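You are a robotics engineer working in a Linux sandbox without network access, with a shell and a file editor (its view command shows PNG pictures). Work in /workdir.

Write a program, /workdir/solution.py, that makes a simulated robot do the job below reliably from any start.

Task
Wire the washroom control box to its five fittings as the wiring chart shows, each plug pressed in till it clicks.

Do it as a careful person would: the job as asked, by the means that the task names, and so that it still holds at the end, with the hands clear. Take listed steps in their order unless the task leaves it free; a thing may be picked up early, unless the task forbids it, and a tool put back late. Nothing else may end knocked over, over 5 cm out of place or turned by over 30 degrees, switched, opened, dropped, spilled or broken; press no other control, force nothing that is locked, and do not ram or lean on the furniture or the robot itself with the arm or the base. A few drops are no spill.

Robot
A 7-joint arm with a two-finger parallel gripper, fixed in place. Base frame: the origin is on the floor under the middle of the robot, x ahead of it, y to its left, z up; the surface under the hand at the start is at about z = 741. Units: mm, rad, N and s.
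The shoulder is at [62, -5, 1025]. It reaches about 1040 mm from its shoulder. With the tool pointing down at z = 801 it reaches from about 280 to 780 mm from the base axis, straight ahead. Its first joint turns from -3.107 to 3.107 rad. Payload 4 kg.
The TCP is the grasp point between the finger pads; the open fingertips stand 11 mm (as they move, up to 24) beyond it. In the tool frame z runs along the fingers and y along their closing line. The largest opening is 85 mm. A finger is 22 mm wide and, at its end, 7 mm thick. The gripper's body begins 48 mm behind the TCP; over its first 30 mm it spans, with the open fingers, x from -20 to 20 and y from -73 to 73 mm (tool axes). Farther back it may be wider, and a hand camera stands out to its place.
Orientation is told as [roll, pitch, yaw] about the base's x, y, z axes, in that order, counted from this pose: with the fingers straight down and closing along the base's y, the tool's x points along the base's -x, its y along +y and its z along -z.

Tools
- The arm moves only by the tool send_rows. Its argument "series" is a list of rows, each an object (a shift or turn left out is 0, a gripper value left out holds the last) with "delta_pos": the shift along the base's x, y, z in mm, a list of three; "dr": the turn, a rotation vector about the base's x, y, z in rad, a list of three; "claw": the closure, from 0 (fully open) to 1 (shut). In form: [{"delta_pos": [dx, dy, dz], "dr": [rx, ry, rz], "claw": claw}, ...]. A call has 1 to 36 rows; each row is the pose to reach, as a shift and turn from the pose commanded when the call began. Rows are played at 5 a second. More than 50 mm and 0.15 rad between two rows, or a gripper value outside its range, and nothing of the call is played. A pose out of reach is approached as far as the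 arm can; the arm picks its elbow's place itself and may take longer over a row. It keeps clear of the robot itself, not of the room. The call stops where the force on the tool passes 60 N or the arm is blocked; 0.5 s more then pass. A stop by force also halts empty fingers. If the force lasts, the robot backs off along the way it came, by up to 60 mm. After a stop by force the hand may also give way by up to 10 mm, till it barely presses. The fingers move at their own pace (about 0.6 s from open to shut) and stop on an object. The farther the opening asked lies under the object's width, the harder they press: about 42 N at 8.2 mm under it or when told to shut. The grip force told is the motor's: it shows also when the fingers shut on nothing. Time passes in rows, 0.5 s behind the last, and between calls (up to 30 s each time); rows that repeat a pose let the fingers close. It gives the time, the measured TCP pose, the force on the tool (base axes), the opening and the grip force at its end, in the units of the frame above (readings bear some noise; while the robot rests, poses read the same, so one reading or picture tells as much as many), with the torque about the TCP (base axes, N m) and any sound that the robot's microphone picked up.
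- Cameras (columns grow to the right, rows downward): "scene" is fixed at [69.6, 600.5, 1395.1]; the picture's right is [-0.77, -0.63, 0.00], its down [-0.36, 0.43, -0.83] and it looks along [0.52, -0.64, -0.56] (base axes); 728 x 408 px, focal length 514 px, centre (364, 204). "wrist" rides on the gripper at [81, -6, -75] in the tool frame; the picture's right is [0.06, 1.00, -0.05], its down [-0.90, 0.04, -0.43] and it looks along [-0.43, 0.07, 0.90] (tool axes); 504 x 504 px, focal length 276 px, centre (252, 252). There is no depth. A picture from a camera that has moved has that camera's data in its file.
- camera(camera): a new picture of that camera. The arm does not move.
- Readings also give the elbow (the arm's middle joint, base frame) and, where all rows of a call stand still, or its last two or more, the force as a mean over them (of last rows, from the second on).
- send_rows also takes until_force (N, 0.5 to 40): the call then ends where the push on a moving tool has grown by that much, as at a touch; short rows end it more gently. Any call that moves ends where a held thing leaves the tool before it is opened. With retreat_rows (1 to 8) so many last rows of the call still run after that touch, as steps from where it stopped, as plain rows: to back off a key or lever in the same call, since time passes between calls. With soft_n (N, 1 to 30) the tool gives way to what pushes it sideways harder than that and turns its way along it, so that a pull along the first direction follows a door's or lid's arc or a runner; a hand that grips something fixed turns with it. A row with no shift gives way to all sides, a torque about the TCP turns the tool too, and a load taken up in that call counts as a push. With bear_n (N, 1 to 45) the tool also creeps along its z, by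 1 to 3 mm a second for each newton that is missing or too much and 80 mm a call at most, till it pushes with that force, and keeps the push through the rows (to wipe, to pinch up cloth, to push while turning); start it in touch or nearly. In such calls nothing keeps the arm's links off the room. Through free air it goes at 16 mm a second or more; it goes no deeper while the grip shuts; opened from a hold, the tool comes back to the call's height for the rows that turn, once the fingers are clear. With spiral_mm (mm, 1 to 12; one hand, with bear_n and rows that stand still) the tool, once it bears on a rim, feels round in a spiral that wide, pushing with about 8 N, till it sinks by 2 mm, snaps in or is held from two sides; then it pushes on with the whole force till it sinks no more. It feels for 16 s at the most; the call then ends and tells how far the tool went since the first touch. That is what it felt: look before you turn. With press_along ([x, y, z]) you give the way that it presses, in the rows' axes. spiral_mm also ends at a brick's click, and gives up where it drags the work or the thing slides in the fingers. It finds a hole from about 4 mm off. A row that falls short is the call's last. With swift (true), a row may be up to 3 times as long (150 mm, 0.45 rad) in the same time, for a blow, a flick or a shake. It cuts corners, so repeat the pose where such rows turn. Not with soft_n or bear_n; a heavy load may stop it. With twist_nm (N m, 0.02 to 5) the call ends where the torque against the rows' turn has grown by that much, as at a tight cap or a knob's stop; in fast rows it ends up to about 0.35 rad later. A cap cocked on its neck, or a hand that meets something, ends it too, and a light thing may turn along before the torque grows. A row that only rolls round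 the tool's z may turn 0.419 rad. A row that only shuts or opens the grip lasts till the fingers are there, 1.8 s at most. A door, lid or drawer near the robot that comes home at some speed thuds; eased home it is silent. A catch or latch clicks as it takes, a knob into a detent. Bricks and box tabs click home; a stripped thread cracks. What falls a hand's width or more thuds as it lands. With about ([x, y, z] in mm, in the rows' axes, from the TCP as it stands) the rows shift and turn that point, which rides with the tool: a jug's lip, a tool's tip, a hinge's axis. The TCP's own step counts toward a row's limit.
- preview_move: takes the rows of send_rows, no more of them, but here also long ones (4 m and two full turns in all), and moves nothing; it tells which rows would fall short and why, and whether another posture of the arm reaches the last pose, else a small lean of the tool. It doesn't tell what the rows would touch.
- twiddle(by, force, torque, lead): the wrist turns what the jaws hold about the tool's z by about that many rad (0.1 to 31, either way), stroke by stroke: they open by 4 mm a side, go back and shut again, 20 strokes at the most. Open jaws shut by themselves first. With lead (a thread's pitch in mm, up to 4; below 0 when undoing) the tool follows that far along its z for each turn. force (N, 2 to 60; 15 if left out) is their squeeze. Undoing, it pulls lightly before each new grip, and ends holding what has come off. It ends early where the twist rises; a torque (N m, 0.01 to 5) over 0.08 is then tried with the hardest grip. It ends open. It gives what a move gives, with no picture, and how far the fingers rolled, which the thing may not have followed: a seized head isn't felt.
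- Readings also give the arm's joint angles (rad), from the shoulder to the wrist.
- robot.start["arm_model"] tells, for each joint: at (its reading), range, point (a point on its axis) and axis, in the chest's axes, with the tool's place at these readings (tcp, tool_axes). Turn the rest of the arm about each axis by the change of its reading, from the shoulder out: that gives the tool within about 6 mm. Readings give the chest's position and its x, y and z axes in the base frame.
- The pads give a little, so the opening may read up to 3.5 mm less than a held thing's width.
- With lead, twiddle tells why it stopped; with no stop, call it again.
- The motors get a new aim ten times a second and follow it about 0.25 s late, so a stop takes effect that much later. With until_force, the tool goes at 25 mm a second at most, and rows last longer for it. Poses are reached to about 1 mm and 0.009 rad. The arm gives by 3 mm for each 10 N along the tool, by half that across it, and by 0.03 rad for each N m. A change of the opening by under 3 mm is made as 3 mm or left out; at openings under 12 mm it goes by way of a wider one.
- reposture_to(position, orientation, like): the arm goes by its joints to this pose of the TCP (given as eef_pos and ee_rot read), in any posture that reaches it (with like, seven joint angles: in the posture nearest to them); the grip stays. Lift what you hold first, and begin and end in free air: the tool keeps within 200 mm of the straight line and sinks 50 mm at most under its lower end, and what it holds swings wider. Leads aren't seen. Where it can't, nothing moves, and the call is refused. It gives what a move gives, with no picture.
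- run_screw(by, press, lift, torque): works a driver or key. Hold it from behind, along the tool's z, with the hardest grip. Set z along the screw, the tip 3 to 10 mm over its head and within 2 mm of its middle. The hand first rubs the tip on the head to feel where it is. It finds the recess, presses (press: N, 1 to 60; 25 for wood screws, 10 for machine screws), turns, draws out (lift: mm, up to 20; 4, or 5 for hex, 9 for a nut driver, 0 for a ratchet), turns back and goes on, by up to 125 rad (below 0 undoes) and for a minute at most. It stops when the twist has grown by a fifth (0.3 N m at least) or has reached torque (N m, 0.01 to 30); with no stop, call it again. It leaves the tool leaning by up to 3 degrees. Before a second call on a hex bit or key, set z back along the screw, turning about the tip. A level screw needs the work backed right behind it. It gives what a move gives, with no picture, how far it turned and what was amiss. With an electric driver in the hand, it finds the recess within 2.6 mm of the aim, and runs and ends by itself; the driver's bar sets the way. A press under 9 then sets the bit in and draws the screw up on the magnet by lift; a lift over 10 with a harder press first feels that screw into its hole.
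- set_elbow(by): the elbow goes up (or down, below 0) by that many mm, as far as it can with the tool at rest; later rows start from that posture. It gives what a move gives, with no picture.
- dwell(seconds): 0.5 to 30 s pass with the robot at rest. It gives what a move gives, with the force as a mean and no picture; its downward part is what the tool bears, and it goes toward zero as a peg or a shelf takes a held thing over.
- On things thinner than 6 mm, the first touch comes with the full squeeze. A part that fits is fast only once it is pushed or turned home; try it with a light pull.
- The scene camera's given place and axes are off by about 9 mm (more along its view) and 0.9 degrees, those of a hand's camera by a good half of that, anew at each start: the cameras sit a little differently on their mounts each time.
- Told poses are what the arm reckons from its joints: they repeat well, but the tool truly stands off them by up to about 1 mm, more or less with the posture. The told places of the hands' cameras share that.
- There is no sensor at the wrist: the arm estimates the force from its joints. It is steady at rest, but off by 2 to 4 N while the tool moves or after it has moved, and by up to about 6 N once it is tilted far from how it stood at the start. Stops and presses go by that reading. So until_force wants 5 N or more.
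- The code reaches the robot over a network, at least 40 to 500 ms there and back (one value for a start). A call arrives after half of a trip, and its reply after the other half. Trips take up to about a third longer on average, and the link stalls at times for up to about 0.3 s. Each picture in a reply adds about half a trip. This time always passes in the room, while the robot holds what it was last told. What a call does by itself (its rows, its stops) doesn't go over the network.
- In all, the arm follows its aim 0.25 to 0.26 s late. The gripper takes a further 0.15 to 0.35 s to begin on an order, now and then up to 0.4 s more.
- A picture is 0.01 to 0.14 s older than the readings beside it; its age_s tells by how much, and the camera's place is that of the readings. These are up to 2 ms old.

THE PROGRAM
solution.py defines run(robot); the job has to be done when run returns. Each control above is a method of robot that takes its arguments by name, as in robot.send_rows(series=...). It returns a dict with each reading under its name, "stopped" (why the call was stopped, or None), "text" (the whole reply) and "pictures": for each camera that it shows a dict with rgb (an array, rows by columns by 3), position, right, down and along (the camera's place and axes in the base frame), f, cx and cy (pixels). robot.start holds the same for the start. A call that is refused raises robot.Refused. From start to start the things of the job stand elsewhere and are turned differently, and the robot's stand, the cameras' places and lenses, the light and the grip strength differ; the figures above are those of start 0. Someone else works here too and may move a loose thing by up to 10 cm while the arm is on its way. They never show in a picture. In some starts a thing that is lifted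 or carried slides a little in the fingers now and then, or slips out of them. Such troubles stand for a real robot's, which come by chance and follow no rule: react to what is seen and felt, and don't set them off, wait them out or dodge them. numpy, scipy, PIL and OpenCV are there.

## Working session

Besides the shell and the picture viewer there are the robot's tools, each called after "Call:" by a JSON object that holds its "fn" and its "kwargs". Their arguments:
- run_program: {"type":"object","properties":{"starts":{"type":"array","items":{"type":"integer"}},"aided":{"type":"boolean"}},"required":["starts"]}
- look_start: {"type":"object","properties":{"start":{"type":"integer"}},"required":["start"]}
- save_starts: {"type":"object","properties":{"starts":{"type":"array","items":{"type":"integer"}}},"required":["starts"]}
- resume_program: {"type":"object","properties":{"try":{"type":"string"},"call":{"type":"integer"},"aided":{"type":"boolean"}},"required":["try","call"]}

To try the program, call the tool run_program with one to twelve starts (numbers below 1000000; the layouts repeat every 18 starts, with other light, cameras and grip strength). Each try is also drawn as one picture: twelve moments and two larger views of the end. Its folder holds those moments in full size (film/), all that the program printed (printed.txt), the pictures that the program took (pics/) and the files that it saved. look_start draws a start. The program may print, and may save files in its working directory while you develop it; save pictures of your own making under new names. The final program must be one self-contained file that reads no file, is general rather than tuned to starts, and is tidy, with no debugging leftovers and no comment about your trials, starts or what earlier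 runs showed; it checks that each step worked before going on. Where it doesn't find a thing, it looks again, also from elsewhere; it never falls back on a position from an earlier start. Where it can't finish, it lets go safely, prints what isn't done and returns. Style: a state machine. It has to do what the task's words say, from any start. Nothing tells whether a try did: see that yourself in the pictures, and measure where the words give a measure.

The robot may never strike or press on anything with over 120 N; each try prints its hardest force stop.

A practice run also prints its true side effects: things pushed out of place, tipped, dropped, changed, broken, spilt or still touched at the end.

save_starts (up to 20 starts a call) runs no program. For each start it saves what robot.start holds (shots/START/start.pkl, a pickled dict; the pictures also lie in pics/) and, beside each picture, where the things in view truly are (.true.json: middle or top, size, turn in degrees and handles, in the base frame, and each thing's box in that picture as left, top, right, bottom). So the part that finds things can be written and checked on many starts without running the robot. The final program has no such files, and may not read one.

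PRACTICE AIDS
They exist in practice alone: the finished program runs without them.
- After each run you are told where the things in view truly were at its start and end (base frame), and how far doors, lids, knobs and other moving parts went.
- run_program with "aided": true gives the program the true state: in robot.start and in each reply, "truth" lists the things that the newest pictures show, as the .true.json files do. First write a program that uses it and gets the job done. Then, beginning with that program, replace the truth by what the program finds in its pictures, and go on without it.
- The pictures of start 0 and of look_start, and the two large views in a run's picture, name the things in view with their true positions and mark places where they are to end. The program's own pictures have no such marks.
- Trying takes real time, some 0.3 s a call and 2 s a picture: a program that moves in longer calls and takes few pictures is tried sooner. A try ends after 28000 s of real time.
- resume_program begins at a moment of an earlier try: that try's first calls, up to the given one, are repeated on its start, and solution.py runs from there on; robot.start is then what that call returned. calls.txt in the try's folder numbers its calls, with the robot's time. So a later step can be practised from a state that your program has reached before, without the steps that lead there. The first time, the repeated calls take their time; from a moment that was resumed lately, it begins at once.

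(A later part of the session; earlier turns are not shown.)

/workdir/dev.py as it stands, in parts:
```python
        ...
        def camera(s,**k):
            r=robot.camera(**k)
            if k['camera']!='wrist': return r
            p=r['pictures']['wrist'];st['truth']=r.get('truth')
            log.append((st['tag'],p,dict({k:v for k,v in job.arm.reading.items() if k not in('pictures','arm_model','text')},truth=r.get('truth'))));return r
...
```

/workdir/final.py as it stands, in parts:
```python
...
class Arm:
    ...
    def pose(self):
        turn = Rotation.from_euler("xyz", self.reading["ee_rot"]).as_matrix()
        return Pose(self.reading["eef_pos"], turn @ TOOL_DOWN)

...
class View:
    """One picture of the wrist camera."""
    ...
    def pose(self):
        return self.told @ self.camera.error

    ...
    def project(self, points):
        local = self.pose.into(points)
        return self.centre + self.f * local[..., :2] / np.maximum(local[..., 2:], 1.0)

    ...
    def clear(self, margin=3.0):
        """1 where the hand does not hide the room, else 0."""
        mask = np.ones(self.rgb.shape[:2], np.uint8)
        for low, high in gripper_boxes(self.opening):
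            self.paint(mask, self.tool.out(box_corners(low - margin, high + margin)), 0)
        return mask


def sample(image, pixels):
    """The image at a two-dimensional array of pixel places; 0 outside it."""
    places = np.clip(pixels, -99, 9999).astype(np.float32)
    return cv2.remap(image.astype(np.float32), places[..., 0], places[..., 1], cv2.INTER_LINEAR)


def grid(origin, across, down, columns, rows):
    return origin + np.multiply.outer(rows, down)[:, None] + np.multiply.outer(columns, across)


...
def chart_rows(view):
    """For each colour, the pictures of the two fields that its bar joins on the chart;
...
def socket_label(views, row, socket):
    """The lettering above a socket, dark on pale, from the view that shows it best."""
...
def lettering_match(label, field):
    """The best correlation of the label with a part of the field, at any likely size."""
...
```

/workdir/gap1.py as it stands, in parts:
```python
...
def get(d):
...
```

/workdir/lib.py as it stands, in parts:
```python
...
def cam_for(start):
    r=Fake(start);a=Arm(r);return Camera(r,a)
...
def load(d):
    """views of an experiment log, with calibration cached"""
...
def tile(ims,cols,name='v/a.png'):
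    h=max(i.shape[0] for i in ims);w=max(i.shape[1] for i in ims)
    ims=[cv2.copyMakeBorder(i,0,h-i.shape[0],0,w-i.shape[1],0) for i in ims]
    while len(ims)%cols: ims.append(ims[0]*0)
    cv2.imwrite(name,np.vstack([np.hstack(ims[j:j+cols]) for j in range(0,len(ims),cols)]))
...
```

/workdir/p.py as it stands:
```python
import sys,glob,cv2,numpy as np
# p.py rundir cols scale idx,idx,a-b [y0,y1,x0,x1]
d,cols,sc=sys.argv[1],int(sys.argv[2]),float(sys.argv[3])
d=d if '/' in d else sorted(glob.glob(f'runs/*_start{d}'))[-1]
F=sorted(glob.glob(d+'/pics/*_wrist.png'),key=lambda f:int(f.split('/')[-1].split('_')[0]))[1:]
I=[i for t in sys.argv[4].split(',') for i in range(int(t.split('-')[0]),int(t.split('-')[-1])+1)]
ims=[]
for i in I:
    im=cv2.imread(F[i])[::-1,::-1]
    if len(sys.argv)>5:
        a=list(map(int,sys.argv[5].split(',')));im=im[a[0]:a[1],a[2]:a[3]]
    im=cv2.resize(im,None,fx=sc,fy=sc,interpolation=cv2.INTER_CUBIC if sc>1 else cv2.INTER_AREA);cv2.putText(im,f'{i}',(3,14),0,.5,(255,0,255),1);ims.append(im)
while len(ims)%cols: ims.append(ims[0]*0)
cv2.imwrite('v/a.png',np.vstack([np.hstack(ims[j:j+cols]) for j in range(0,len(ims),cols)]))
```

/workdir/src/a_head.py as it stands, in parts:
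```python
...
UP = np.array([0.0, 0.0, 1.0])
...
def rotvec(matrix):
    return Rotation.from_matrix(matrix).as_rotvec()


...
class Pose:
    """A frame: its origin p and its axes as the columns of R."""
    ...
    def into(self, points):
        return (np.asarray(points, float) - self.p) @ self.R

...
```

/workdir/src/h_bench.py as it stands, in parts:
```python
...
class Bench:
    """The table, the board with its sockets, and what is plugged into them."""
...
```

Call:
{"fn": "run_program", "kwargs": {"starts": [841689,857422,873155,888888,904603,920336,936069,951802,967535]}}

```text
start 841689: the program ran to its end; ended at 1432 s after 569 calls; force stops 0; side effects: none; picture: runs/032_start841689/film.png
truly, at the start (base frame, mm): red lead middle [524.0, 366.0, 752.0]; red plug middle [652.0, 361.0, 755.0], turned -90.0 degrees; red plug middle [609.0, 291.0, 755.0], turned -114.0 degrees; green lead middle [411.0, -126.0, 751.0]; green plug middle [526.0, -119.0, 755.0], turned -101.0 degrees; green plug middle [519.0, -135.0, 755.0], turned -86.0 degrees; black lead middle [534.0, 155.0, 751.0]; black plug middle [629.0, 138.0, 755.0], turned -130.0 degrees; black plug middle [630.0, 51.0, 755.0], turned -126.0 degrees; blue lead middle [467.0, 458.0, 751.0]; blue plug middle [547.0, 460.0, 755.0], turned -101.0 degrees; blue plug middle [593.0, 417.0, 756.0], turned -128.0 degrees; yellow lead middle [511.0, -35.0, 751.0]; yellow plug middle [634.0, -43.0, 755.0], turned -97.0 degrees; yellow plug middle [607.0, -87.0, 755.0], turned -95.0 degrees
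truly, at the end (base frame, mm): red lead middle [625.0, 291.0, 775.0]; red plug middle [714.0, 154.0, 794.0], turned 88.0 degrees; red plug middle [725.0, 438.0, 794.0], turned -92.0 degrees; green lead middle [602.0, 180.0, 769.0]; green plug middle [717.0, 240.0, 795.0], turned -92.0 degrees; green plug middle [712.0, 119.0, 794.0], turned -92.0 degrees; black lead middle [618.0, 199.0, 769.0]; black plug middle [711.0, 84.0, 794.0], turned 87.0 degrees; black plug middle [721.0, 339.0, 794.0], turned -92.0 degrees; blue lead middle [603.0, -50.0, 766.0]; blue plug middle [710.0, 48.0, 794.0], turned -91.0 degrees; blue plug middle [701.0, -174.0, 795.0], turned -92.0 degrees; yellow lead middle [616.0, -24.0, 770.0]; yellow plug middle [704.0, -71.0, 795.0], turned -93.0 degrees; yellow plug middle [708.0, 13.0, 794.0], turned -91.0 degrees

start 857422: the program ran to its end; ended at 1347 s after 504 calls; force stops 0; side effects: none; picture: runs/032_start857422/film.png
truly, at the start (base frame, mm): red lead middle [508.0, 174.0, 739.0]; red plug middle [647.0, 214.0, 743.0], turned -93.0 degrees; red plug middle [598.0, 137.0, 743.0], turned -80.0 degrees; green lead middle [506.0, -302.0, 739.0]; green plug middle [635.0, -257.0, 743.0], turned -78.0 degrees; green plug middle [604.0, -325.0, 743.0], turned -81.0 degrees; black lead middle [543.0, -20.0, 739.0]; black plug middle [619.0, -30.0, 748.0], turned -136.0 degrees; black plug middle [668.0, -39.0, 743.0], turned -85.0 degrees; blue lead middle [585.0, 400.0, 739.0]; blue plug middle [722.0, 476.0, 743.0], turned -75.0 degrees; blue plug middle [675.0, 318.0, 743.0], turned -94.0 degrees; yellow lead middle [445.0, -42.0, 739.0]; yellow plug middle [548.0, -29.0, 744.0], turned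 -129.0 degrees; yellow plug middle [563.0, -113.0, 743.0], turned -117.0 degrees
truly, at the end (base frame, mm): red lead middle [625.0, 251.0, 761.0]; red plug middle [707.0, 91.0, 783.0], turned -95.0 degrees; red plug middle [728.0, 371.0, 783.0], turned 86.0 degrees; green lead middle [597.0, 120.0, 759.0]; green plug middle [713.0, 173.0, 784.0], turned -94.0 degrees; green plug middle [704.0, 54.0, 783.0], turned -94.0 degrees; black lead middle [626.0, 131.0, 768.0]; black plug middle [701.0, 17.0, 783.0], turned 112.0 degrees; black plug middle [720.0, 271.0, 783.0], turned -94.0 degrees; blue lead middle [586.0, -120.0, 757.0]; blue plug middle [699.0, -20.0, 783.0], turned -94.0 degrees; blue plug middle [682.0, -240.0, 783.0], turned -94.0 degrees; yellow lead middle [582.0, -110.0, 754.0]; yellow plug middle [696.0, -56.0, 783.0], turned -94.0 degrees; yellow plug middle [690.0, -137.0, 784.0], turned -94.0 degrees

start 873155: the program ran to its end; ended at 1545 s after 570 calls; force stops 0; side effects: none; picture: runs/032_start873155/film.png
truly, at the start (base frame, mm): red lead middle [468.0, 229.0, 741.0]; red plug middle [576.0, 306.0, 745.0], turned -72.0 degrees; red plug middle [584.0, 205.0, 745.0], turned -81.0 degrees; green lead middle [437.0, -114.0, 742.0]; green plug middle [560.0, -82.0, 745.0], turned -94.0 degrees; green plug middle [540.0, -198.0, 745.0], turned -116.0 degrees; black lead middle [534.0, 160.0, 741.0]; black plug middle [639.0, 190.0, 745.0], turned -80.0 degrees; black plug middle [657.0, 126.0, 745.0], turned -96.0 degrees; blue lead middle [433.0, 533.0, 741.0]; blue plug middle [581.0, 513.0, 745.0], turned -117.0 degrees; blue plug middle [467.0, 418.0, 745.0], turned -132.0 degrees; yellow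 lead middle [423.0, -42.0, 744.0]; yellow plug middle [511.0, 14.0, 745.0], turned -60.0 degrees; yellow plug middle [543.0, -22.0, 745.0], turned -78.0 degrees
truly, at the end (base frame, mm): red lead middle [594.0, 317.0, 762.0]; red plug middle [678.0, 157.0, 784.0], turned -94.0 degrees; red plug middle [692.0, 440.0, 785.0], turned 88.0 degrees; green lead middle [566.0, 182.0, 762.0]; green plug middle [682.0, 241.0, 785.0], turned -93.0 degrees; green plug middle [676.0, 121.0, 785.0], turned -93.0 degrees; black lead middle [583.0, 202.0, 762.0]; black plug middle [674.0, 86.0, 784.0], turned 87.0 degrees; black plug middle [687.0, 340.0, 784.0], turned -93.0 degrees; blue lead middle [560.0, -51.0, 756.0]; blue plug middle [672.0, 50.0, 784.0], turned -93.0 degrees; blue plug middle [661.0, -172.0, 784.0], turned -93.0 degrees; yellow lead middle [562.0, -30.0, 760.0]; yellow plug middle [670.0, 14.0, 784.0], turned -93.0 degrees; yellow plug middle [666.0, -69.0, 785.0], turned -93.0 degrees

start 888888: the program ran to its end; ended at 1369 s after 516 calls; force stops 0; side effects: none; picture: runs/032_start888888/film.png
truly, at the start (base frame, mm): red lead middle [538.0, 179.0, 750.0]; red plug middle [642.0, 145.0, 754.0], turned -140.0 degrees; red plug middle [628.0, 94.0, 754.0], turned -114.0 degrees; green lead middle [530.0, -235.0, 753.0]; green plug middle [616.0, -253.0, 754.0], turned -150.0 degrees; green plug middle [616.0, -357.0, 754.0], turned -135.0 degrees; black lead middle [523.0, 22.0, 750.0]; black plug middle [599.0, 74.0, 754.0], turned -84.0 degrees; black plug middle [666.0, 26.0, 754.0], turned -89.0 degrees; blue lead middle [455.0, 378.0, 750.0]; blue plug middle [557.0, 420.0, 754.0], turned -67.0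 degrees; blue plug middle [573.0, 293.0, 754.0], turned -122.0 degrees; yellow lead middle [515.0, -124.0, 750.0]; yellow plug middle [622.0, -57.0, 754.0], turned -84.0 degrees; yellow plug middle [642.0, -186.0, 755.0], turned -86.0 degrees
truly, at the end (base frame, mm): red lead middle [631.0, 233.0, 777.0]; red plug middle [705.0, 69.0, 795.0], turned -97.0 degrees; red plug middle [738.0, 347.0, 795.0], turned 83.0 degrees; green lead middle [614.0, 91.0, 772.0]; green plug middle [701.0, 31.0, 795.0], turned -97.0 degrees; green plug middle [714.0, 149.0, 795.0], turned -96.0 degrees; black lead middle [612.0, 134.0, 765.0]; black plug middle [726.0, 247.0, 795.0], turned -95.0 degrees; black plug middle [697.0, -6.0, 795.0], turned -98.0 degrees; blue lead middle [575.0, -131.0, 769.0]; blue plug middle [692.0, -43.0, 794.0], turned -96.0 degrees; blue plug middle [667.0, -262.0, 795.0], turned -97.0 degrees; yellow lead middle [572.0, -117.0, 765.0]; yellow plug middle [688.0, -80.0, 795.0], turned -97.0 degrees; yellow plug middle [678.0, -160.0, 795.0], turned -96.0 degrees

start 904603: the program ran to its end; ended at 94 s after 38 calls; force stops 0; side effects: none; picture: runs/032_start904603/film.png
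truly, at the start (base frame, mm): red lead middle [519.0, 281.0, 751.0]; red plug middle [637.0, 244.0, 751.0], turned -123.0 degrees; red plug middle [603.0, 190.0, 751.0], turned -123.0 degrees; green lead middle [517.0, -238.0, 746.0]; green plug middle [633.0, -165.0, 751.0], turned -77.0 degrees; green plug middle [627.0, -271.0, 751.0], turned -89.0 degrees; black lead middle [481.0, 18.0, 748.0]; black plug middle [573.0, 96.0, 751.0], turned -43.0 degrees; black plug middle [599.0, 25.0, 752.0], turned -76.0 degrees; blue lead middle [430.0, 316.0, 746.0]; blue plug middle [527.0, 386.0, 751.0], turned -70.0 degrees; blue plug middle [549.0, 326.0, 751.0], turned -70.0 degrees; yellow lead middle [509.0, -52.0, 746.0]; yellow plug middle [645.0, -30.0, 751.0], turned -97.0 degrees; yellow plug middle [604.0, -106.0, 751.0], turned -98.0 degrees
truly, at the end (base frame, mm): red lead middle [519.0, 281.0, 751.0]; red plug middle [637.0, 244.0, 751.0], turned -123.0 degrees; red plug middle [603.0, 190.0, 751.0], turned -123.0 degrees; green lead middle [517.0, -238.0, 746.0]; green plug middle [633.0, -165.0, 751.0], turned -77.0 degrees; green plug middle [627.0, -271.0, 751.0], turned -89.0 degrees; black lead middle [481.0, 18.0, 748.0]; black plug middle [573.0, 96.0, 751.0], turned -43.0 degrees; black plug middle [599.0, 25.0, 752.0], turned -76.0 degrees; blue lead middle [430.0, 316.0, 746.0]; blue plug middle [527.0, 386.0, 751.0], turned -70.0 degrees; blue plug middle [549.0, 326.0, 751.0], turned -70.0 degrees; yellow lead middle [509.0, -52.0, 746.0]; yellow plug middle [645.0, -30.0, 751.0], turned -97.0 degrees; yellow plug middle [604.0, -106.0, 751.0], turned -98.0 degrees; wiring chart middle [915.0, 122.0, 917.0], turned -89.0 degrees
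Not done: the chart could not be made out, so nothing is wired.

start 920336: the program ran to its end; ended at 1317 s after 518 calls; force stops 0; side effects: none; picture: runs/032_start920336/film.png
truly, at the start (base frame, mm): red lead middle [451.0, 188.0, 749.0]; red plug middle [481.0, 155.0, 754.0], turned -172.0 degrees; red plug middle [574.0, 145.0, 751.0], turned -127.0 degrees; green lead middle [444.0, -261.0, 748.0]; green plug middle [538.0, -217.0, 751.0], turned -63.0 degrees; green plug middle [562.0, -244.0, 751.0], turned -71.0 degrees; black lead middle [482.0, -50.0, 746.0]; black plug middle [614.0, -14.0, 751.0], turned -89.0 degrees; black plug middle [569.0, -70.0, 751.0], turned -50.0 degrees; blue lead middle [474.0, 306.0, 747.0]; blue plug middle [577.0, 316.0, 751.0], turned -115.0 degrees; blue plug middle [590.0, 233.0, 751.0], turned -108.0 degrees; yellow lead middle [492.0, -218.0, 746.0]; yellow plug middle [617.0, -151.0, 751.0], turned -69.0 degrees; yellow plug middle [593.0, -280.0, 751.0], turned -118.0 degrees
truly, at the end (base frame, mm): red lead middle [579.0, 178.0, 763.0]; red plug middle [663.0, 319.0, 790.0], turned -87.0 degrees; red plug middle [670.0, 36.0, 791.0], turned -90.0 degrees; green lead middle [560.0, 64.0, 763.0]; green plug middle [668.0, 120.0, 790.0], turned -88.0 degrees; green plug middle [671.0, 0.0, 790.0], turned -88.0 degrees; black lead middle [569.0, 95.0, 761.0]; black plug middle [665.0, 219.0, 790.0], turned -88.0 degrees; black plug middle [672.0, -35.0, 790.0], turned -89.0 degrees; blue lead middle [569.0, -178.0, 767.0]; blue plug middle [679.0, -293.0, 790.0], turned 92.0 degrees; blue plug middle [673.0, -71.0, 790.0], turned 92.0 degrees; yellow lead middle [572.0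, -169.0, 762.0]; yellow plug middle [674.0, -107.0, 790.0], turned -88.0 degrees; yellow plug middle [676.0, -190.0, 790.0], turned -88.0 degrees

start 936069: the program ran to its end; ended at 1245 s after 503 calls; force stops 0; side effects: none; picture: runs/032_start936069/film.png
truly, at the start (base frame, mm): red lead middle [540.0, 208.0, 740.0]; red plug middle [641.0, 323.0, 744.0], turned -40.0 degrees; red plug middle [630.0, 213.0, 744.0], turned -59.0 degrees; green lead middle [544.0, -256.0, 739.0]; green plug middle [632.0, -187.0, 744.0], turned -81.0 degrees; green plug middle [685.0, -283.0, 744.0], turned -68.0 degrees; black lead middle [475.0, 78.0, 739.0]; black plug middle [567.0, 85.0, 744.0], turned -95.0 degrees; black plug middle [603.0, 34.0, 744.0], turned -103.0 degrees; blue lead middle [504.0, 330.0, 741.0]; blue plug middle [617.0, 423.0, 744.0], turned -58.0 degrees; blue plug middle [591.0, 304.0, 744.0], turned -103.0 degrees; yellow lead middle [528.0, -113.0, 739.0]; yellow plug middle [600.0, -90.0, 744.0], turned -76.0 degrees; yellow plug middle [671.0, -120.0, 744.0], turned -105.0 degrees
truly, at the end (base frame, mm): red lead middle [579.0, 229.0, 755.0]; red plug middle [659.0, 382.0, 783.0], turned -84.0 degrees; red plug middle [683.0, 100.0, 783.0], turned -86.0 degrees; green lead middle [590.0, 118.0, 759.0]; green plug middle [687.0, 64.0, 783.0], turned -85.0 degrees; green plug middle [676.0, 184.0, 783.0], turned -84.0 degrees; black lead middle [582.0, 150.0, 753.0]; black plug middle [668.0, 283.0, 783.0], turned -84.0 degrees; black plug middle [689.0, 29.0, 783.0], turned -86.0 degrees; blue lead middle [604.0, -133.0, 752.0]; blue plug middle [693.0, -7.0, 783.0], turned -84.0 degrees; blue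 plug middle [712.0, -228.0, 783.0], turned -86.0 degrees; yellow lead middle [610.0, -104.0, 760.0]; yellow plug middle [703.0, -125.0, 783.0], turned -86.0 degrees; yellow plug middle [696.0, -42.0, 783.0], turned -85.0 degrees

start 951802: the program ran to its end; ended at 1439 s after 591 calls; force stops 0; side effects: none; picture: runs/032_start951802/film.png
truly, at the start (base frame, mm): red lead middle [455.0, 243.0, 736.0]; red plug middle [539.0, 303.0, 738.0], turned -89.0 degrees; red plug middle [593.0, 211.0, 739.0], turned -99.0 degrees; green lead middle [417.0, -200.0, 734.0]; green plug middle [457.0, -58.0, 738.0], turned -2.0 degrees; green plug middle [498.0, -162.0, 738.0], turned -11.0 degrees; black lead middle [494.0, 130.0, 737.0]; black plug middle [579.0, 158.0, 739.0], turned -95.0 degrees; black plug middle [627.0, 113.0, 738.0], turned -120.0 degrees; blue lead middle [533.0, 487.0, 733.0]; blue plug middle [661.0, 473.0, 738.0], turned -111.0 degrees; blue plug middle [603.0, 400.0, 738.0], turned -141.0 degrees; yellow lead middle [503.0, 85.0, 733.0]; yellow plug middle [626.0, 61.0, 738.0], turned -89.0 degrees; yellow plug middle [579.0, 3.0, 738.0], turned -143.0 degrees
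truly, at the end (base frame, mm): red lead middle [589.0, 313.0, 750.0]; red plug middle [689.0, 454.0, 778.0], turned -92.0 degrees; red plug middle [675.0, 173.0, 778.0], turned -93.0 degrees; green lead middle [574.0, 218.0, 775.0]; green plug middle [673.0, 136.0, 778.0], turned -93.0 degrees; green plug middle [679.0, 256.0, 778.0], turned 124.0 degrees; black lead middle [601.0, 259.0, 754.0]; black plug middle [671.0, 100.0, 778.0], turned -93.0 degrees; black plug middle [684.0, 355.0, 778.0], turned 88.0 degrees; blue lead middle [562.0, -50.0, 760.0]; blue plug middle [658.0, -157.0, 778.0], turned 86.0 degrees; blue plug middle [669.0, 64.0, 778.0], turned -93.0 degrees; yellow lead middle [555.0, -24.0, 753.0]; yellow plug middle [668.0, 27.0, 778.0], turned -93.0 degrees; yellow plug middle [664.0, -55.0, 778.0], turned -93.0 degrees

start 967535: the program ran to its end; ended at 1258 s after 510 calls; force stops 0; side effects: none; picture: runs/032_start967535/film.png
truly, at the start (base frame, mm): red lead middle [441.0, 214.0, 750.0]; red plug middle [568.0, 277.0, 755.0], turned -73.0 degrees; red plug middle [528.0, 213.0, 755.0], turned -55.0 degrees; green lead middle [483.0, -258.0, 750.0]; green plug middle [540.0, -185.0, 755.0], turned -71.0 degrees; green plug middle [619.0, -210.0, 755.0], turned -54.0 degrees; black lead middle [506.0, 64.0, 755.0]; black plug middle [601.0, 69.0, 755.0], turned -120.0 degrees; black plug middle [620.0, -23.0, 755.0], turned -117.0 degrees; blue lead middle [463.0, 364.0, 750.0]; blue plug middle [556.0, 398.0, 755.0], turned -90.0 degrees; blue plug middle [595.0, 330.0, 755.0], turned -90.0 degrees; yellow lead middle [474.0, -63.0, 750.0]; yellow plug middle [507.0, 74.0, 755.0], turned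 -38.0 degrees; yellow plug middle [616.0, -57.0, 755.0], turned -62.0 degrees
truly, at the end (base frame, mm): red lead middle [587.0, 323.0, 784.0]; red plug middle [679.0, 169.0, 794.0], turned -90.0 degrees; red plug middle [660.0, 448.0, 794.0], turned 97.0 degrees; green lead middle [564.0, 190.0, 769.0]; green plug middle [673.0, 251.0, 794.0], turned -86.0 degrees; green plug middle [682.0, 132.0, 794.0], turned -86.0 degrees; black lead middle [577.0, 213.0, 769.0]; black plug middle [667.0, 349.0, 794.0], turned -85.0 degrees; black plug middle [684.0, 96.0, 794.0], turned -87.0 degrees; blue lead middle [588.0, -53.0, 766.0]; blue plug middle [687.0, 59.0, 794.0], turned -86.0 degrees; blue plug middle [702.0, -162.0, 795.0], turned -86.0 degrees; yellow lead middle [605.0, -45.0, 772.0]; yellow plug middle [695.0, -59.0, 794.0], turned -86.0 degrees; yellow plug middle [689.0, 23.0, 794.0], turned -85.0 degrees
```

```bash
cd /workdir; cat src/g_chart.py; python3 p.py 904603 3 1.2 9,13-17
```

```text
# ---------------------------------------------------------------- the wiring chart

def level_bars(strength):
    """The two ends of each thin, straight, about level bar in a picture of one colour's strength."""
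    thin = cv2.morphologyEx(strength, cv2.MORPH_TOPHAT, np.ones((17, 1), np.uint8))
    labels, _ = ndimage.label(thin > 0.4)
    bars = []
    for label in np.flatnonzero(np.bincount(labels.ravel()) > 150)[1:]:
        pixels = np.argwhere(labels == label)[:, ::-1].astype(float)
        if np.ptp(pixels[:, 0]) > 55:
            middle, along = pixels.mean(axis=0), unit(np.array([1, np.polyfit(*pixels.T, 1)[0]]))
            places, aside = ((pixels - middle) @ way for way in (along, along[::-1] * [-1, 1]))
            if aside.std() < 0.022 * np.ptp(places) and along[0] > 0.9:
                bars.append(middle + np.outer([places.min(), places.max()], along))
    return bars


def chart_rows(view):
    """For each colour, the pictures of the two fields that its bar joins on the chart;
    None unless the view shows all five bars."""
    rgb = cv2.GaussianBlur(view.rgb[::-1, ::-1].astype(np.float32), (0, 0), 0.5) + 1
    middle = rgb[tuple(slice(size // 2 - 40, size // 2 + 90) for size in rgb.shape[:2])].reshape(-1, 3)
    paper = np.median(middle[middle.min(axis=1) >= np.percentile(middle.min(axis=1), 60)], axis=0)
    strengths = colour_strengths(rgb / paper)
    groups = list(itertools.product(*(level_bars(strengths[colour]) for colour in HUES)))
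    if not groups:
        return None
    bars = dict(zip(HUES, min(groups, key=lambda group: np.ptp(group, axis=0).sum())))
    order = sorted(bars, key=lambda colour: bars[colour][0, 1])
    to_picture = cv2.getPerspectiveTransform(np.float32([[0, 0], [1, 0], [0, 1], [1, 1]]),
                                             np.float32([*bars[order[0]], *bars[order[-1]]]))

    def field(image, columns, rows):
        places = grid(np.zeros(2), [1, 0], [0, 1], columns, rows)
        return sample(image, cv2.perspectiveTransform(places, to_picture))

    levels = {colour: cv2.perspectiveTransform(bars[colour][None], np.linalg.inv(to_picture))[0, :, 1].mean()
              for colour in order}
    taken = np.array(list(levels.values()))
    pitch = np.diff(taken).min()
    free = [level for level in np.r_[taken - pitch, taken + pitch] if np.abs(taken - level).min() > pitch / 2]
    darkness = [field(strengths["black"], np.linspace(0, 1, 50), level + pitch * np.linspace(-0.12, 0.12, 7))
                .max(axis=0).mean() for level in free]
    if not 0.2 < pitch < 0.4 or max(darkness) < 0.6:
        return None
    levels["black"] = free[np.argmax(darkness)]
    rows = pitch * np.arange(-0.45, 0.45, 1 / 50)
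    return {colour: [field(rgb.mean(axis=2), np.arange(*span, 1 / 240), level + rows)
                     for span in ((-0.35, 0), (1, 1.65))] for colour, level in levels.items()}


def socket_label(views, row, socket):
    """The lettering above a socket, dark on pale, from the view that shows it best."""
    points = grid(socket, -row.R[:, 1], -UP, np.arange(-40, 40.1, 0.5), np.arange(-28, -9, 0.5))
    view = max(views, key=lambda view: sample(view.clear(), view.project(points)).mean() ** 20
               * (socket - view.pose.p) @ row.R[:, 0] / np.sum((socket - view.pose.p) ** 2))
    patch = sample(cv2.GaussianBlur(view.grey, (0, 0), 0.5), view.project(points))
    centre = patch.shape[1] // 2
    patch -= np.median(patch[[0, 1, 2, -3, -2, -1]], axis=0)
    patch *= -np.sign(patch[:, centre - 20:centre + 20].mean())
    ink = patch < 0.45 * patch[:, centre - 20:centre + 20].min()
    words, _ = ndimage.label(ndimage.maximum_filter1d(ink.any(axis=0), 11))
    columns = np.flatnonzero(words == words[centre])
    lines = np.flatnonzero(ndimage.maximum_filter1d(ink[:, columns].any(axis=1), 5))
    return patch[np.ix_(lines, columns)] if len(lines) else patch


def lettering_match(label, field):
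    """The best correlation of the label with a part of the field, at any likely size."""
    best = 0.0
    for height, stretch in itertools.product(range(18, 36), np.linspace(0.84, 1.2, 10)):
        width = int(height * stretch * label.shape[1] / label.shape[0])
        if 0 < width < field.shape[1]:
            match = cv2.matchTemplate(field, cv2.resize(label, (width, height)), cv2.TM_CCOEFF_NORMED)
            best = max(best, match.max())
    return best


def read_chart(view, labels):
    """For each colour, the numbers of the two sockets that the chart gives it; None if the
    view leaves a doubt."""
    rows = chart_rows(view)
    if rows is None:
        return None
    match = np.array([[lettering_match(label, field) for label in labels]
                      for fields in rows.values() for field in fields])
    ends, sockets = linear_sum_assignment(match, maximize=True)
    if match[ends, sockets].min() < 0.7:
        return None
    return dict(zip(rows, sockets.reshape(-1, 2).tolist()))
```

View /workdir/v/a.png

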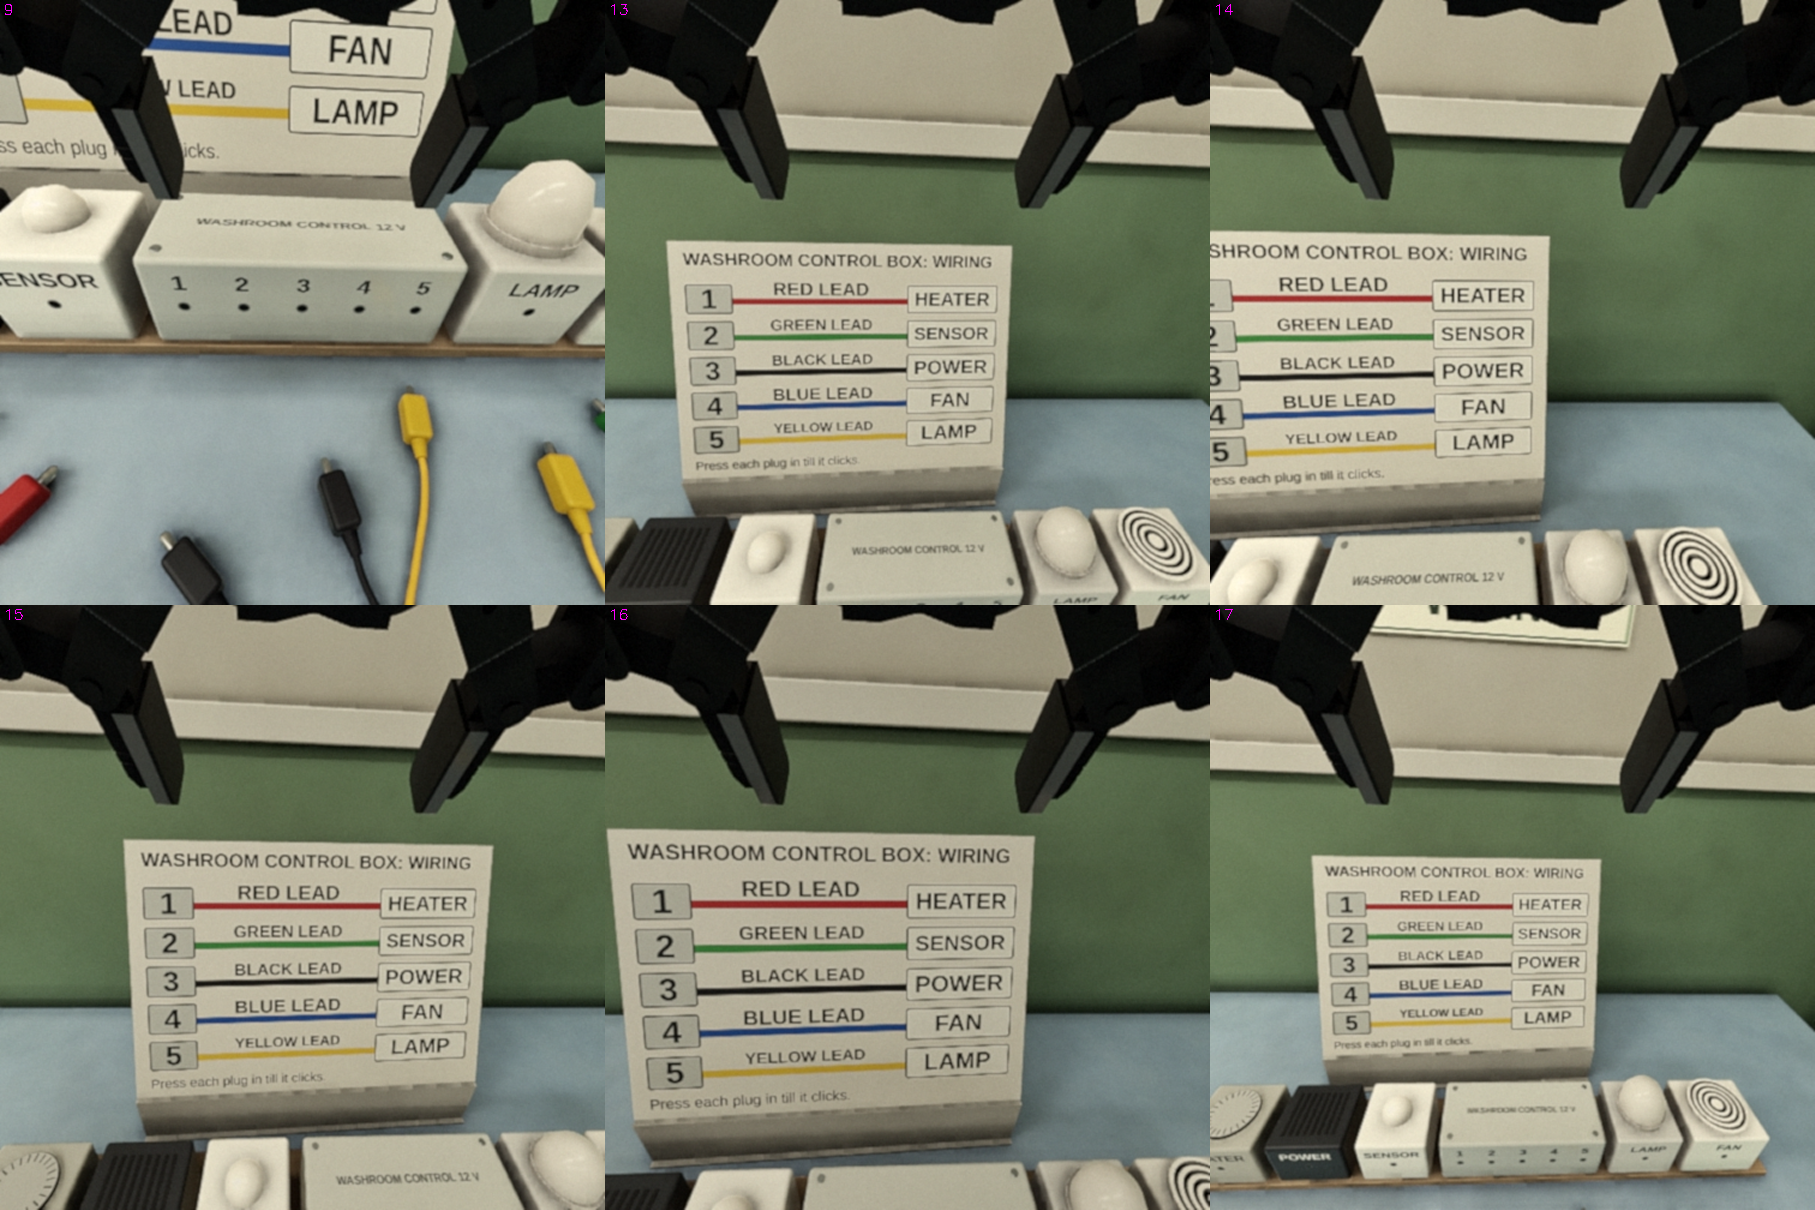

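```bash
cd /workdir; cat > ch1.py <<'E'
from gap1 import *
def setup(d):
    S,p,R,P=get(d);cam=cam_for(start0);cam.error=Pose(p,R);b=Bench(S)
    F=sorted(glob.glob(d+'/pics/*_wrist.png'),key=lambda f:int(f.split('/')[-1].split('_')[0]))[1:]
    V=[View(cam,dict(json.load(open(f[:-3]+'json')),rgb=cv2.imread(f)[...,::-1]),85) for f in F[:18]]
    return b,V
if __name__=='__main__':
    b,V=setup('runs/032_start904603')
    L=[socket_label(V[:13],b.row,s) for s in b.sockets];print([l.shape for l in L]);print(b.row.into(b.sockets).T)
    for v in V[13:]:
        rows=chart_rows(v)
        if rows is None: print('no rows');continue
        m=np.array([[lettering_match(l,f) for l in L] for fs in rows.values() for f in fs]);e,s=linear_sum_assignment(m,maximize=True);print(list(rows),s,m[e,s])
    tile([cv2.resize(cv2.normalize(l,None,0,255,cv2.NORM_MINMAX).astype(np.uint8),None,fx=2,fy=2) for l in L],5)
E
python3 ch1.py
```

```text
[(25, 135), (28, 125), (25, 136), (38, 161), (38, 161), (38, 161), (38, 161), (38, 161), (26, 95), (25, 68)]
[[   0.1     0.1    -0.12   -0.19   -0.13   -0.      0.08    0.1     0.07    0.01]
 [ 320.17  219.67  120.43   40.26    2.4   -35.46  -73.31 -111.18 -190.22 -292.77]
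 [  -0.92   -0.58   -0.27   -0.01    0.01    0.09    0.15    0.2     0.49    0.85]]
['red', 'green', 'blue', 'yellow', 'black'] [3 0 7 2 6 9 5 8 4 1] [0.66 0.92 0.07 0.93 0.41 0.95 0.48 0.96 0.48 0.91]
['red', 'green', 'blue', 'yellow', 'black'] [5 0 6 2 7 9 4 8 3 1] [0.11 0.95 0.11 0.93 0.29 0.95 0.22 0.96 0.14 0.91]
['red', 'green', 'blue', 'yellow', 'black'] [3 0 7 2 6 9 5 8 4 1] [0.66 0.94 0.05 0.95 0.42 0.95 0.45 0.96 0.45 0.91]
['red', 'green', 'blue', 'yellow', 'black'] [3 0 7 2 5 9 6 8 4 1] [0.66 0.93 0.05 0.95 0.52 0.97 0.36 0.97 0.46 0.9 ]
['red', 'green', 'blue', 'yellow', 'black'] [3 0 7 2 6 9 5 8 4 1] [0.64 0.87 0.11 0.89 0.39 0.95 0.49 0.92 0.46 0.92]
```

View /workdir/v/a.png

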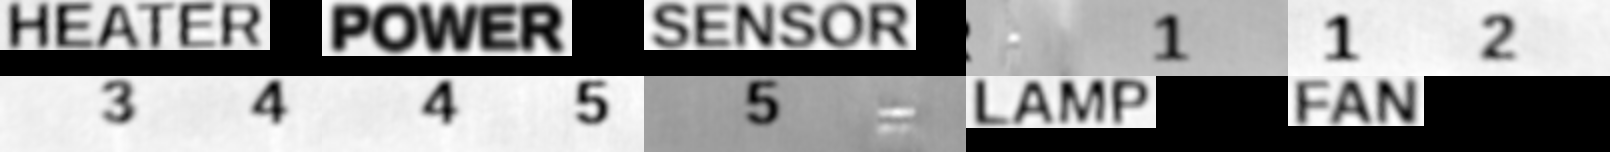

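```bash
cd /workdir; cat src/d_sock.py; cat > ch2.py <<'E'
from ch1 import *
b,V=setup('runs/032_start904603');row=b.row
print(V[0].camera.error.p,rotvec(V[0].camera.error.R));print(b.sockets)
for socket in b.sockets:
    points = grid(socket, -row.R[:, 1], -UP, np.arange(-40, 40.1, 0.5), np.arange(-28, -9, 0.5))
    print(np.argmax([sample(view.clear(), view.project(points)).mean() ** 20* (socket - view.pose.p) @ row.R[:, 0] / np.sum((socket - view.pose.p) ** 2) for view in V[:13]]),end=' ')
ims=[]
for v in V[7:13]:
    im=v.rgb[...,::-1].copy()
    for q in v.project(b.sockets): cv2.circle(im,(int(round(q[0])),int(round(q[1]))),6,(0,0,255),1)
    ims.append(im[::-1,::-1][100:400].copy())
tile(ims,3)
E
python3 ch2.py
```

```text
# ---------------------------------------------------------------- sockets

def dark_spots(view):
    """Pixels of small dark spots that stand alone on an even, pale ground."""
    grey, clear = view.grey, view.clear(6)
    circle = np.array([heading(angle)[:2] for angle in np.arange(16) * np.pi / 8])
    spots = []
    for size in (4.0, 2.8, 2.0, 1.4):
        smooth = cv2.GaussianBlur(grey, (0, 0), size)
        depth = 1 - smooth / (cv2.GaussianBlur(grey, (0, 0), 2 * size) + 8)
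        peaks = (depth == ndimage.maximum_filter(depth, 5)) & (depth > 0.15) & (clear > 0)
        pixels = np.argwhere(peaks)[:, ::-1].astype(float)[:20000]
        if not len(pixels):
            continue
        calm = cv2.GaussianBlur(grey, (0, 0), 0.7)
        ring = sample(calm, pixels[:, None] + circle * (2.3 * size + 1.5))
        core = sample(calm, pixels[:, None] + circle * 0.5 * size).mean(axis=1)
        alone = (ring.min(1) > 0.75 * ring.max(1)) & (core < 0.62 * ring.min(1) - 8)
        for pixel in pixels[alone]:
            if all(np.linalg.norm(pixel - other) > 5 for other in spots):
                spots.append(pixel)
    return np.array(spots).reshape(-1, 2)


def find_socket_row(views, heights):
    """The level line along which dark spots of several views meet, as a frame with x into
    the faces and y along the row; None if there is none."""
    spots = [dark_spots(view) for view in views]
    owner = np.concatenate([np.full(len(found), k) for k, found in enumerate(spots)])
    best, row = 5.0, None
    for height in heights if len(owner) else ():
        points = np.vstack([view.on_level(found, height) for view, found in zip(views, spots)])
        pairs = cKDTree(points).query_pairs(8.0, output_type="ndarray")
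        pairs = pairs[owner[pairs[:, 0]] != owner[pairs[:, 1]]]
        if len(pairs) < 6:
            continue
        weight = np.exp(-np.sum((points[pairs[:, 0]] - points[pairs[:, 1]]) ** 2, 1) / 40)
        middles = points[pairs].mean(axis=1)
        for yaw in np.arange(-0.7, 0.7, 0.01):
            depth = middles @ heading(yaw)
            near = np.abs(depth[:, None] - depth) < 5
            votes = near @ weight
            members = middles[near[votes.argmax()]]
            if votes.max() > best and np.ptp(members[:, 1]) > 200:
                best, row = votes.max(), members
    return None if row is None else row_frame(row)


def row_frame(points):
    slope = np.polyfit(points[:, 1], points[:, 0], 1)[0]
    return Pose(points.mean(axis=0), rot(-np.arctan(slope) * UP))


def socket_likeness(view, row, origin, half_width, half_height, step):
    """How well a bore in a metal ring explains the picture, over a patch of the row's plane.
    Returns the patch's points and a score from 0 to 1 for each."""
    reach = int(round(7.0 / step))
    columns, rows = (np.arange(-count, count + 1) * step for count in
                     (int(half_width / step) + reach, int(half_height / step) + reach))
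    points = grid(origin, row.R[:, 1], UP, columns, rows)
    pixels = view.project(points)
    patch = sample(view.grey, pixels).astype(float)
    radius = np.hypot(*np.mgrid[-reach:reach + 1, -reach:reach + 1]) * step
    inside = radius <= 7.0
    blur = 0.8 * np.clip(view.pose.into(origin)[2], 100, 350) / view.f
    ring, bore = (1 / (1 + np.exp(1.7 * (radius[inside] - edge) / blur)) for edge in (3.7, 2.8))
    basis, triangle = np.linalg.qr(np.transpose([np.ones_like(ring), ring, bore]))
    parts = []
    for column in (basis * np.sign(np.diag(triangle))).T:
        kernel = np.zeros(radius.shape)
        kernel[inside] = column
        parts.append(cv2.filter2D(patch, -1, kernel))
    spread = cv2.filter2D(patch ** 2, -1, inside.astype(float)) - parts[0] ** 2
    on_pale = np.minimum(parts[1], 0) ** 2 + np.minimum(parts[2], 0) ** 2
    on_dark = np.maximum(0.45 * parts[1] - 0.89 * parts[2], 0) ** 2
    score = np.maximum(on_pale, on_dark) / (spread + 6.0 * inside.sum())
    seen = ndimage.minimum_filter(sample(view.clear(1.5), pixels), int(10 / step)) > 0.99
    keep = (slice(reach, -reach),) * 2
    return points[keep], np.where(seen, score, np.nan)[keep]


def list_sockets(views, row):
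    """Rough places of all sockets along the row, from left to right."""
    profiles = []
    for view in views:
        points, score = socket_likeness(view, row, row.p, 600, 5, 0.5)
        line = points[len(points) // 2]
        near = np.linalg.norm(line - view.pose.p, axis=1) < 450
        profiles.append(ndimage.maximum_filter1d(np.nan_to_num(score).max(axis=0) * near, 9))
    profile = ndimage.gaussian_filter1d(np.sort(profiles, axis=0)[-2:].mean(axis=0), 4)
    peaks = np.flatnonzero((profile == ndimage.maximum_filter1d(profile, 91)) & (profile > 0.45))
    return line[np.sort(peaks[np.argsort(-profile[peaks])[:10]])[::-1]]


def spot_socket(view, row, guess, reach):
    """Where the view shows the socket near `guess`, as a point of the row's plane, or None."""
    points, score = socket_likeness(view, row, guess, reach, reach, 0.25)
    if not np.nan_to_num(score).max() > 0.5:
        return None
    i, j = np.unravel_index(np.nanargmax(score), score.shape)
    around = np.pad(score, 1, constant_values=np.nan)[i:i + 3, j:j + 3]
    if np.isnan(around).any():
        return None
    up, left = (0.125 * (a - c) / min(a - 2 * b + c, -1e-9) for a, b, c in (around[:, 1], around[1]))
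    return points[i, j] + up * UP + left * row.R[:, 1]


def calibrate(camera, views, row, sockets):
    """Adjusts the camera's mounting error and the sockets' places to all their sightings.
    Returns the places, and for each the number of views that agree with it."""
    for reach in (9.0, 3.0):
        sightings = [(v, s, view.project(point))
                     for v, view in enumerate(views) for s, socket in enumerate(sockets)
                     if unit(socket - view.pose.p) @ row.R[:, 0] > 0.4
                     and (point := spot_socket(view, row, socket, reach)) is not None]
        if len(sightings) < 2 * len(sockets):
            return sockets, np.zeros(len(sockets))
        by, of, pixels = (np.array(column) for column in zip(*sightings))
        origins = np.array([view.told.p for view in views])[by]
        axes = np.array([view.told.R for view in views])[by]

        def misfit(x):
            error = Pose(x[:3], rot(x[3:6] / 300))
            places, sway = np.split(x[6:].reshape(-1, 3), [len(sockets)])
            local = error.into(np.einsum("ni,nij->nj", places[of] - origins - sway[by], axes))
            seen = views[0].centre + views[0].f * local[:, :2] / local[:, 2:]
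            return np.r_[(seen - pixels).ravel() / 0.25, sway.ravel() / 0.4, x[:6] / 4]

        fit = least_squares(misfit, np.r_[np.zeros(6), sockets.ravel(), np.zeros(3 * len(views))],
                            loss="soft_l1", f_scale=2.0, max_nfev=60)
        camera.error = Pose(fit.x[:3], rot(fit.x[3:6] / 300))
        sockets = fit.x[6:6 + sockets.size].reshape(-1, 3)
        row = row_frame(sockets)
    agree = np.linalg.norm(fit.fun[:pixels.size].reshape(-1, 2), axis=1) < 5
    return sockets, np.bincount(of[agree], minlength=len(sockets))

[ 0.17 -1.11 -1.32] [-0.01 -0.01 -0.01]
[[ 730.71  390.19  785.96]
 [ 727.9   289.74  786.3 ]
 [ 724.89  190.54  786.61]
 [ 722.57  110.41  786.87]
 [ 721.56   72.56  786.89]
 [ 720.63   34.71  786.97]
 [ 719.65   -3.12  787.03]
 [ 718.61  -40.99  787.08]
 [ 716.36 -119.99  787.38]
 [ 713.41 -222.49  787.73]]
6 6 6 8 8 10 10 10 12 12 
```

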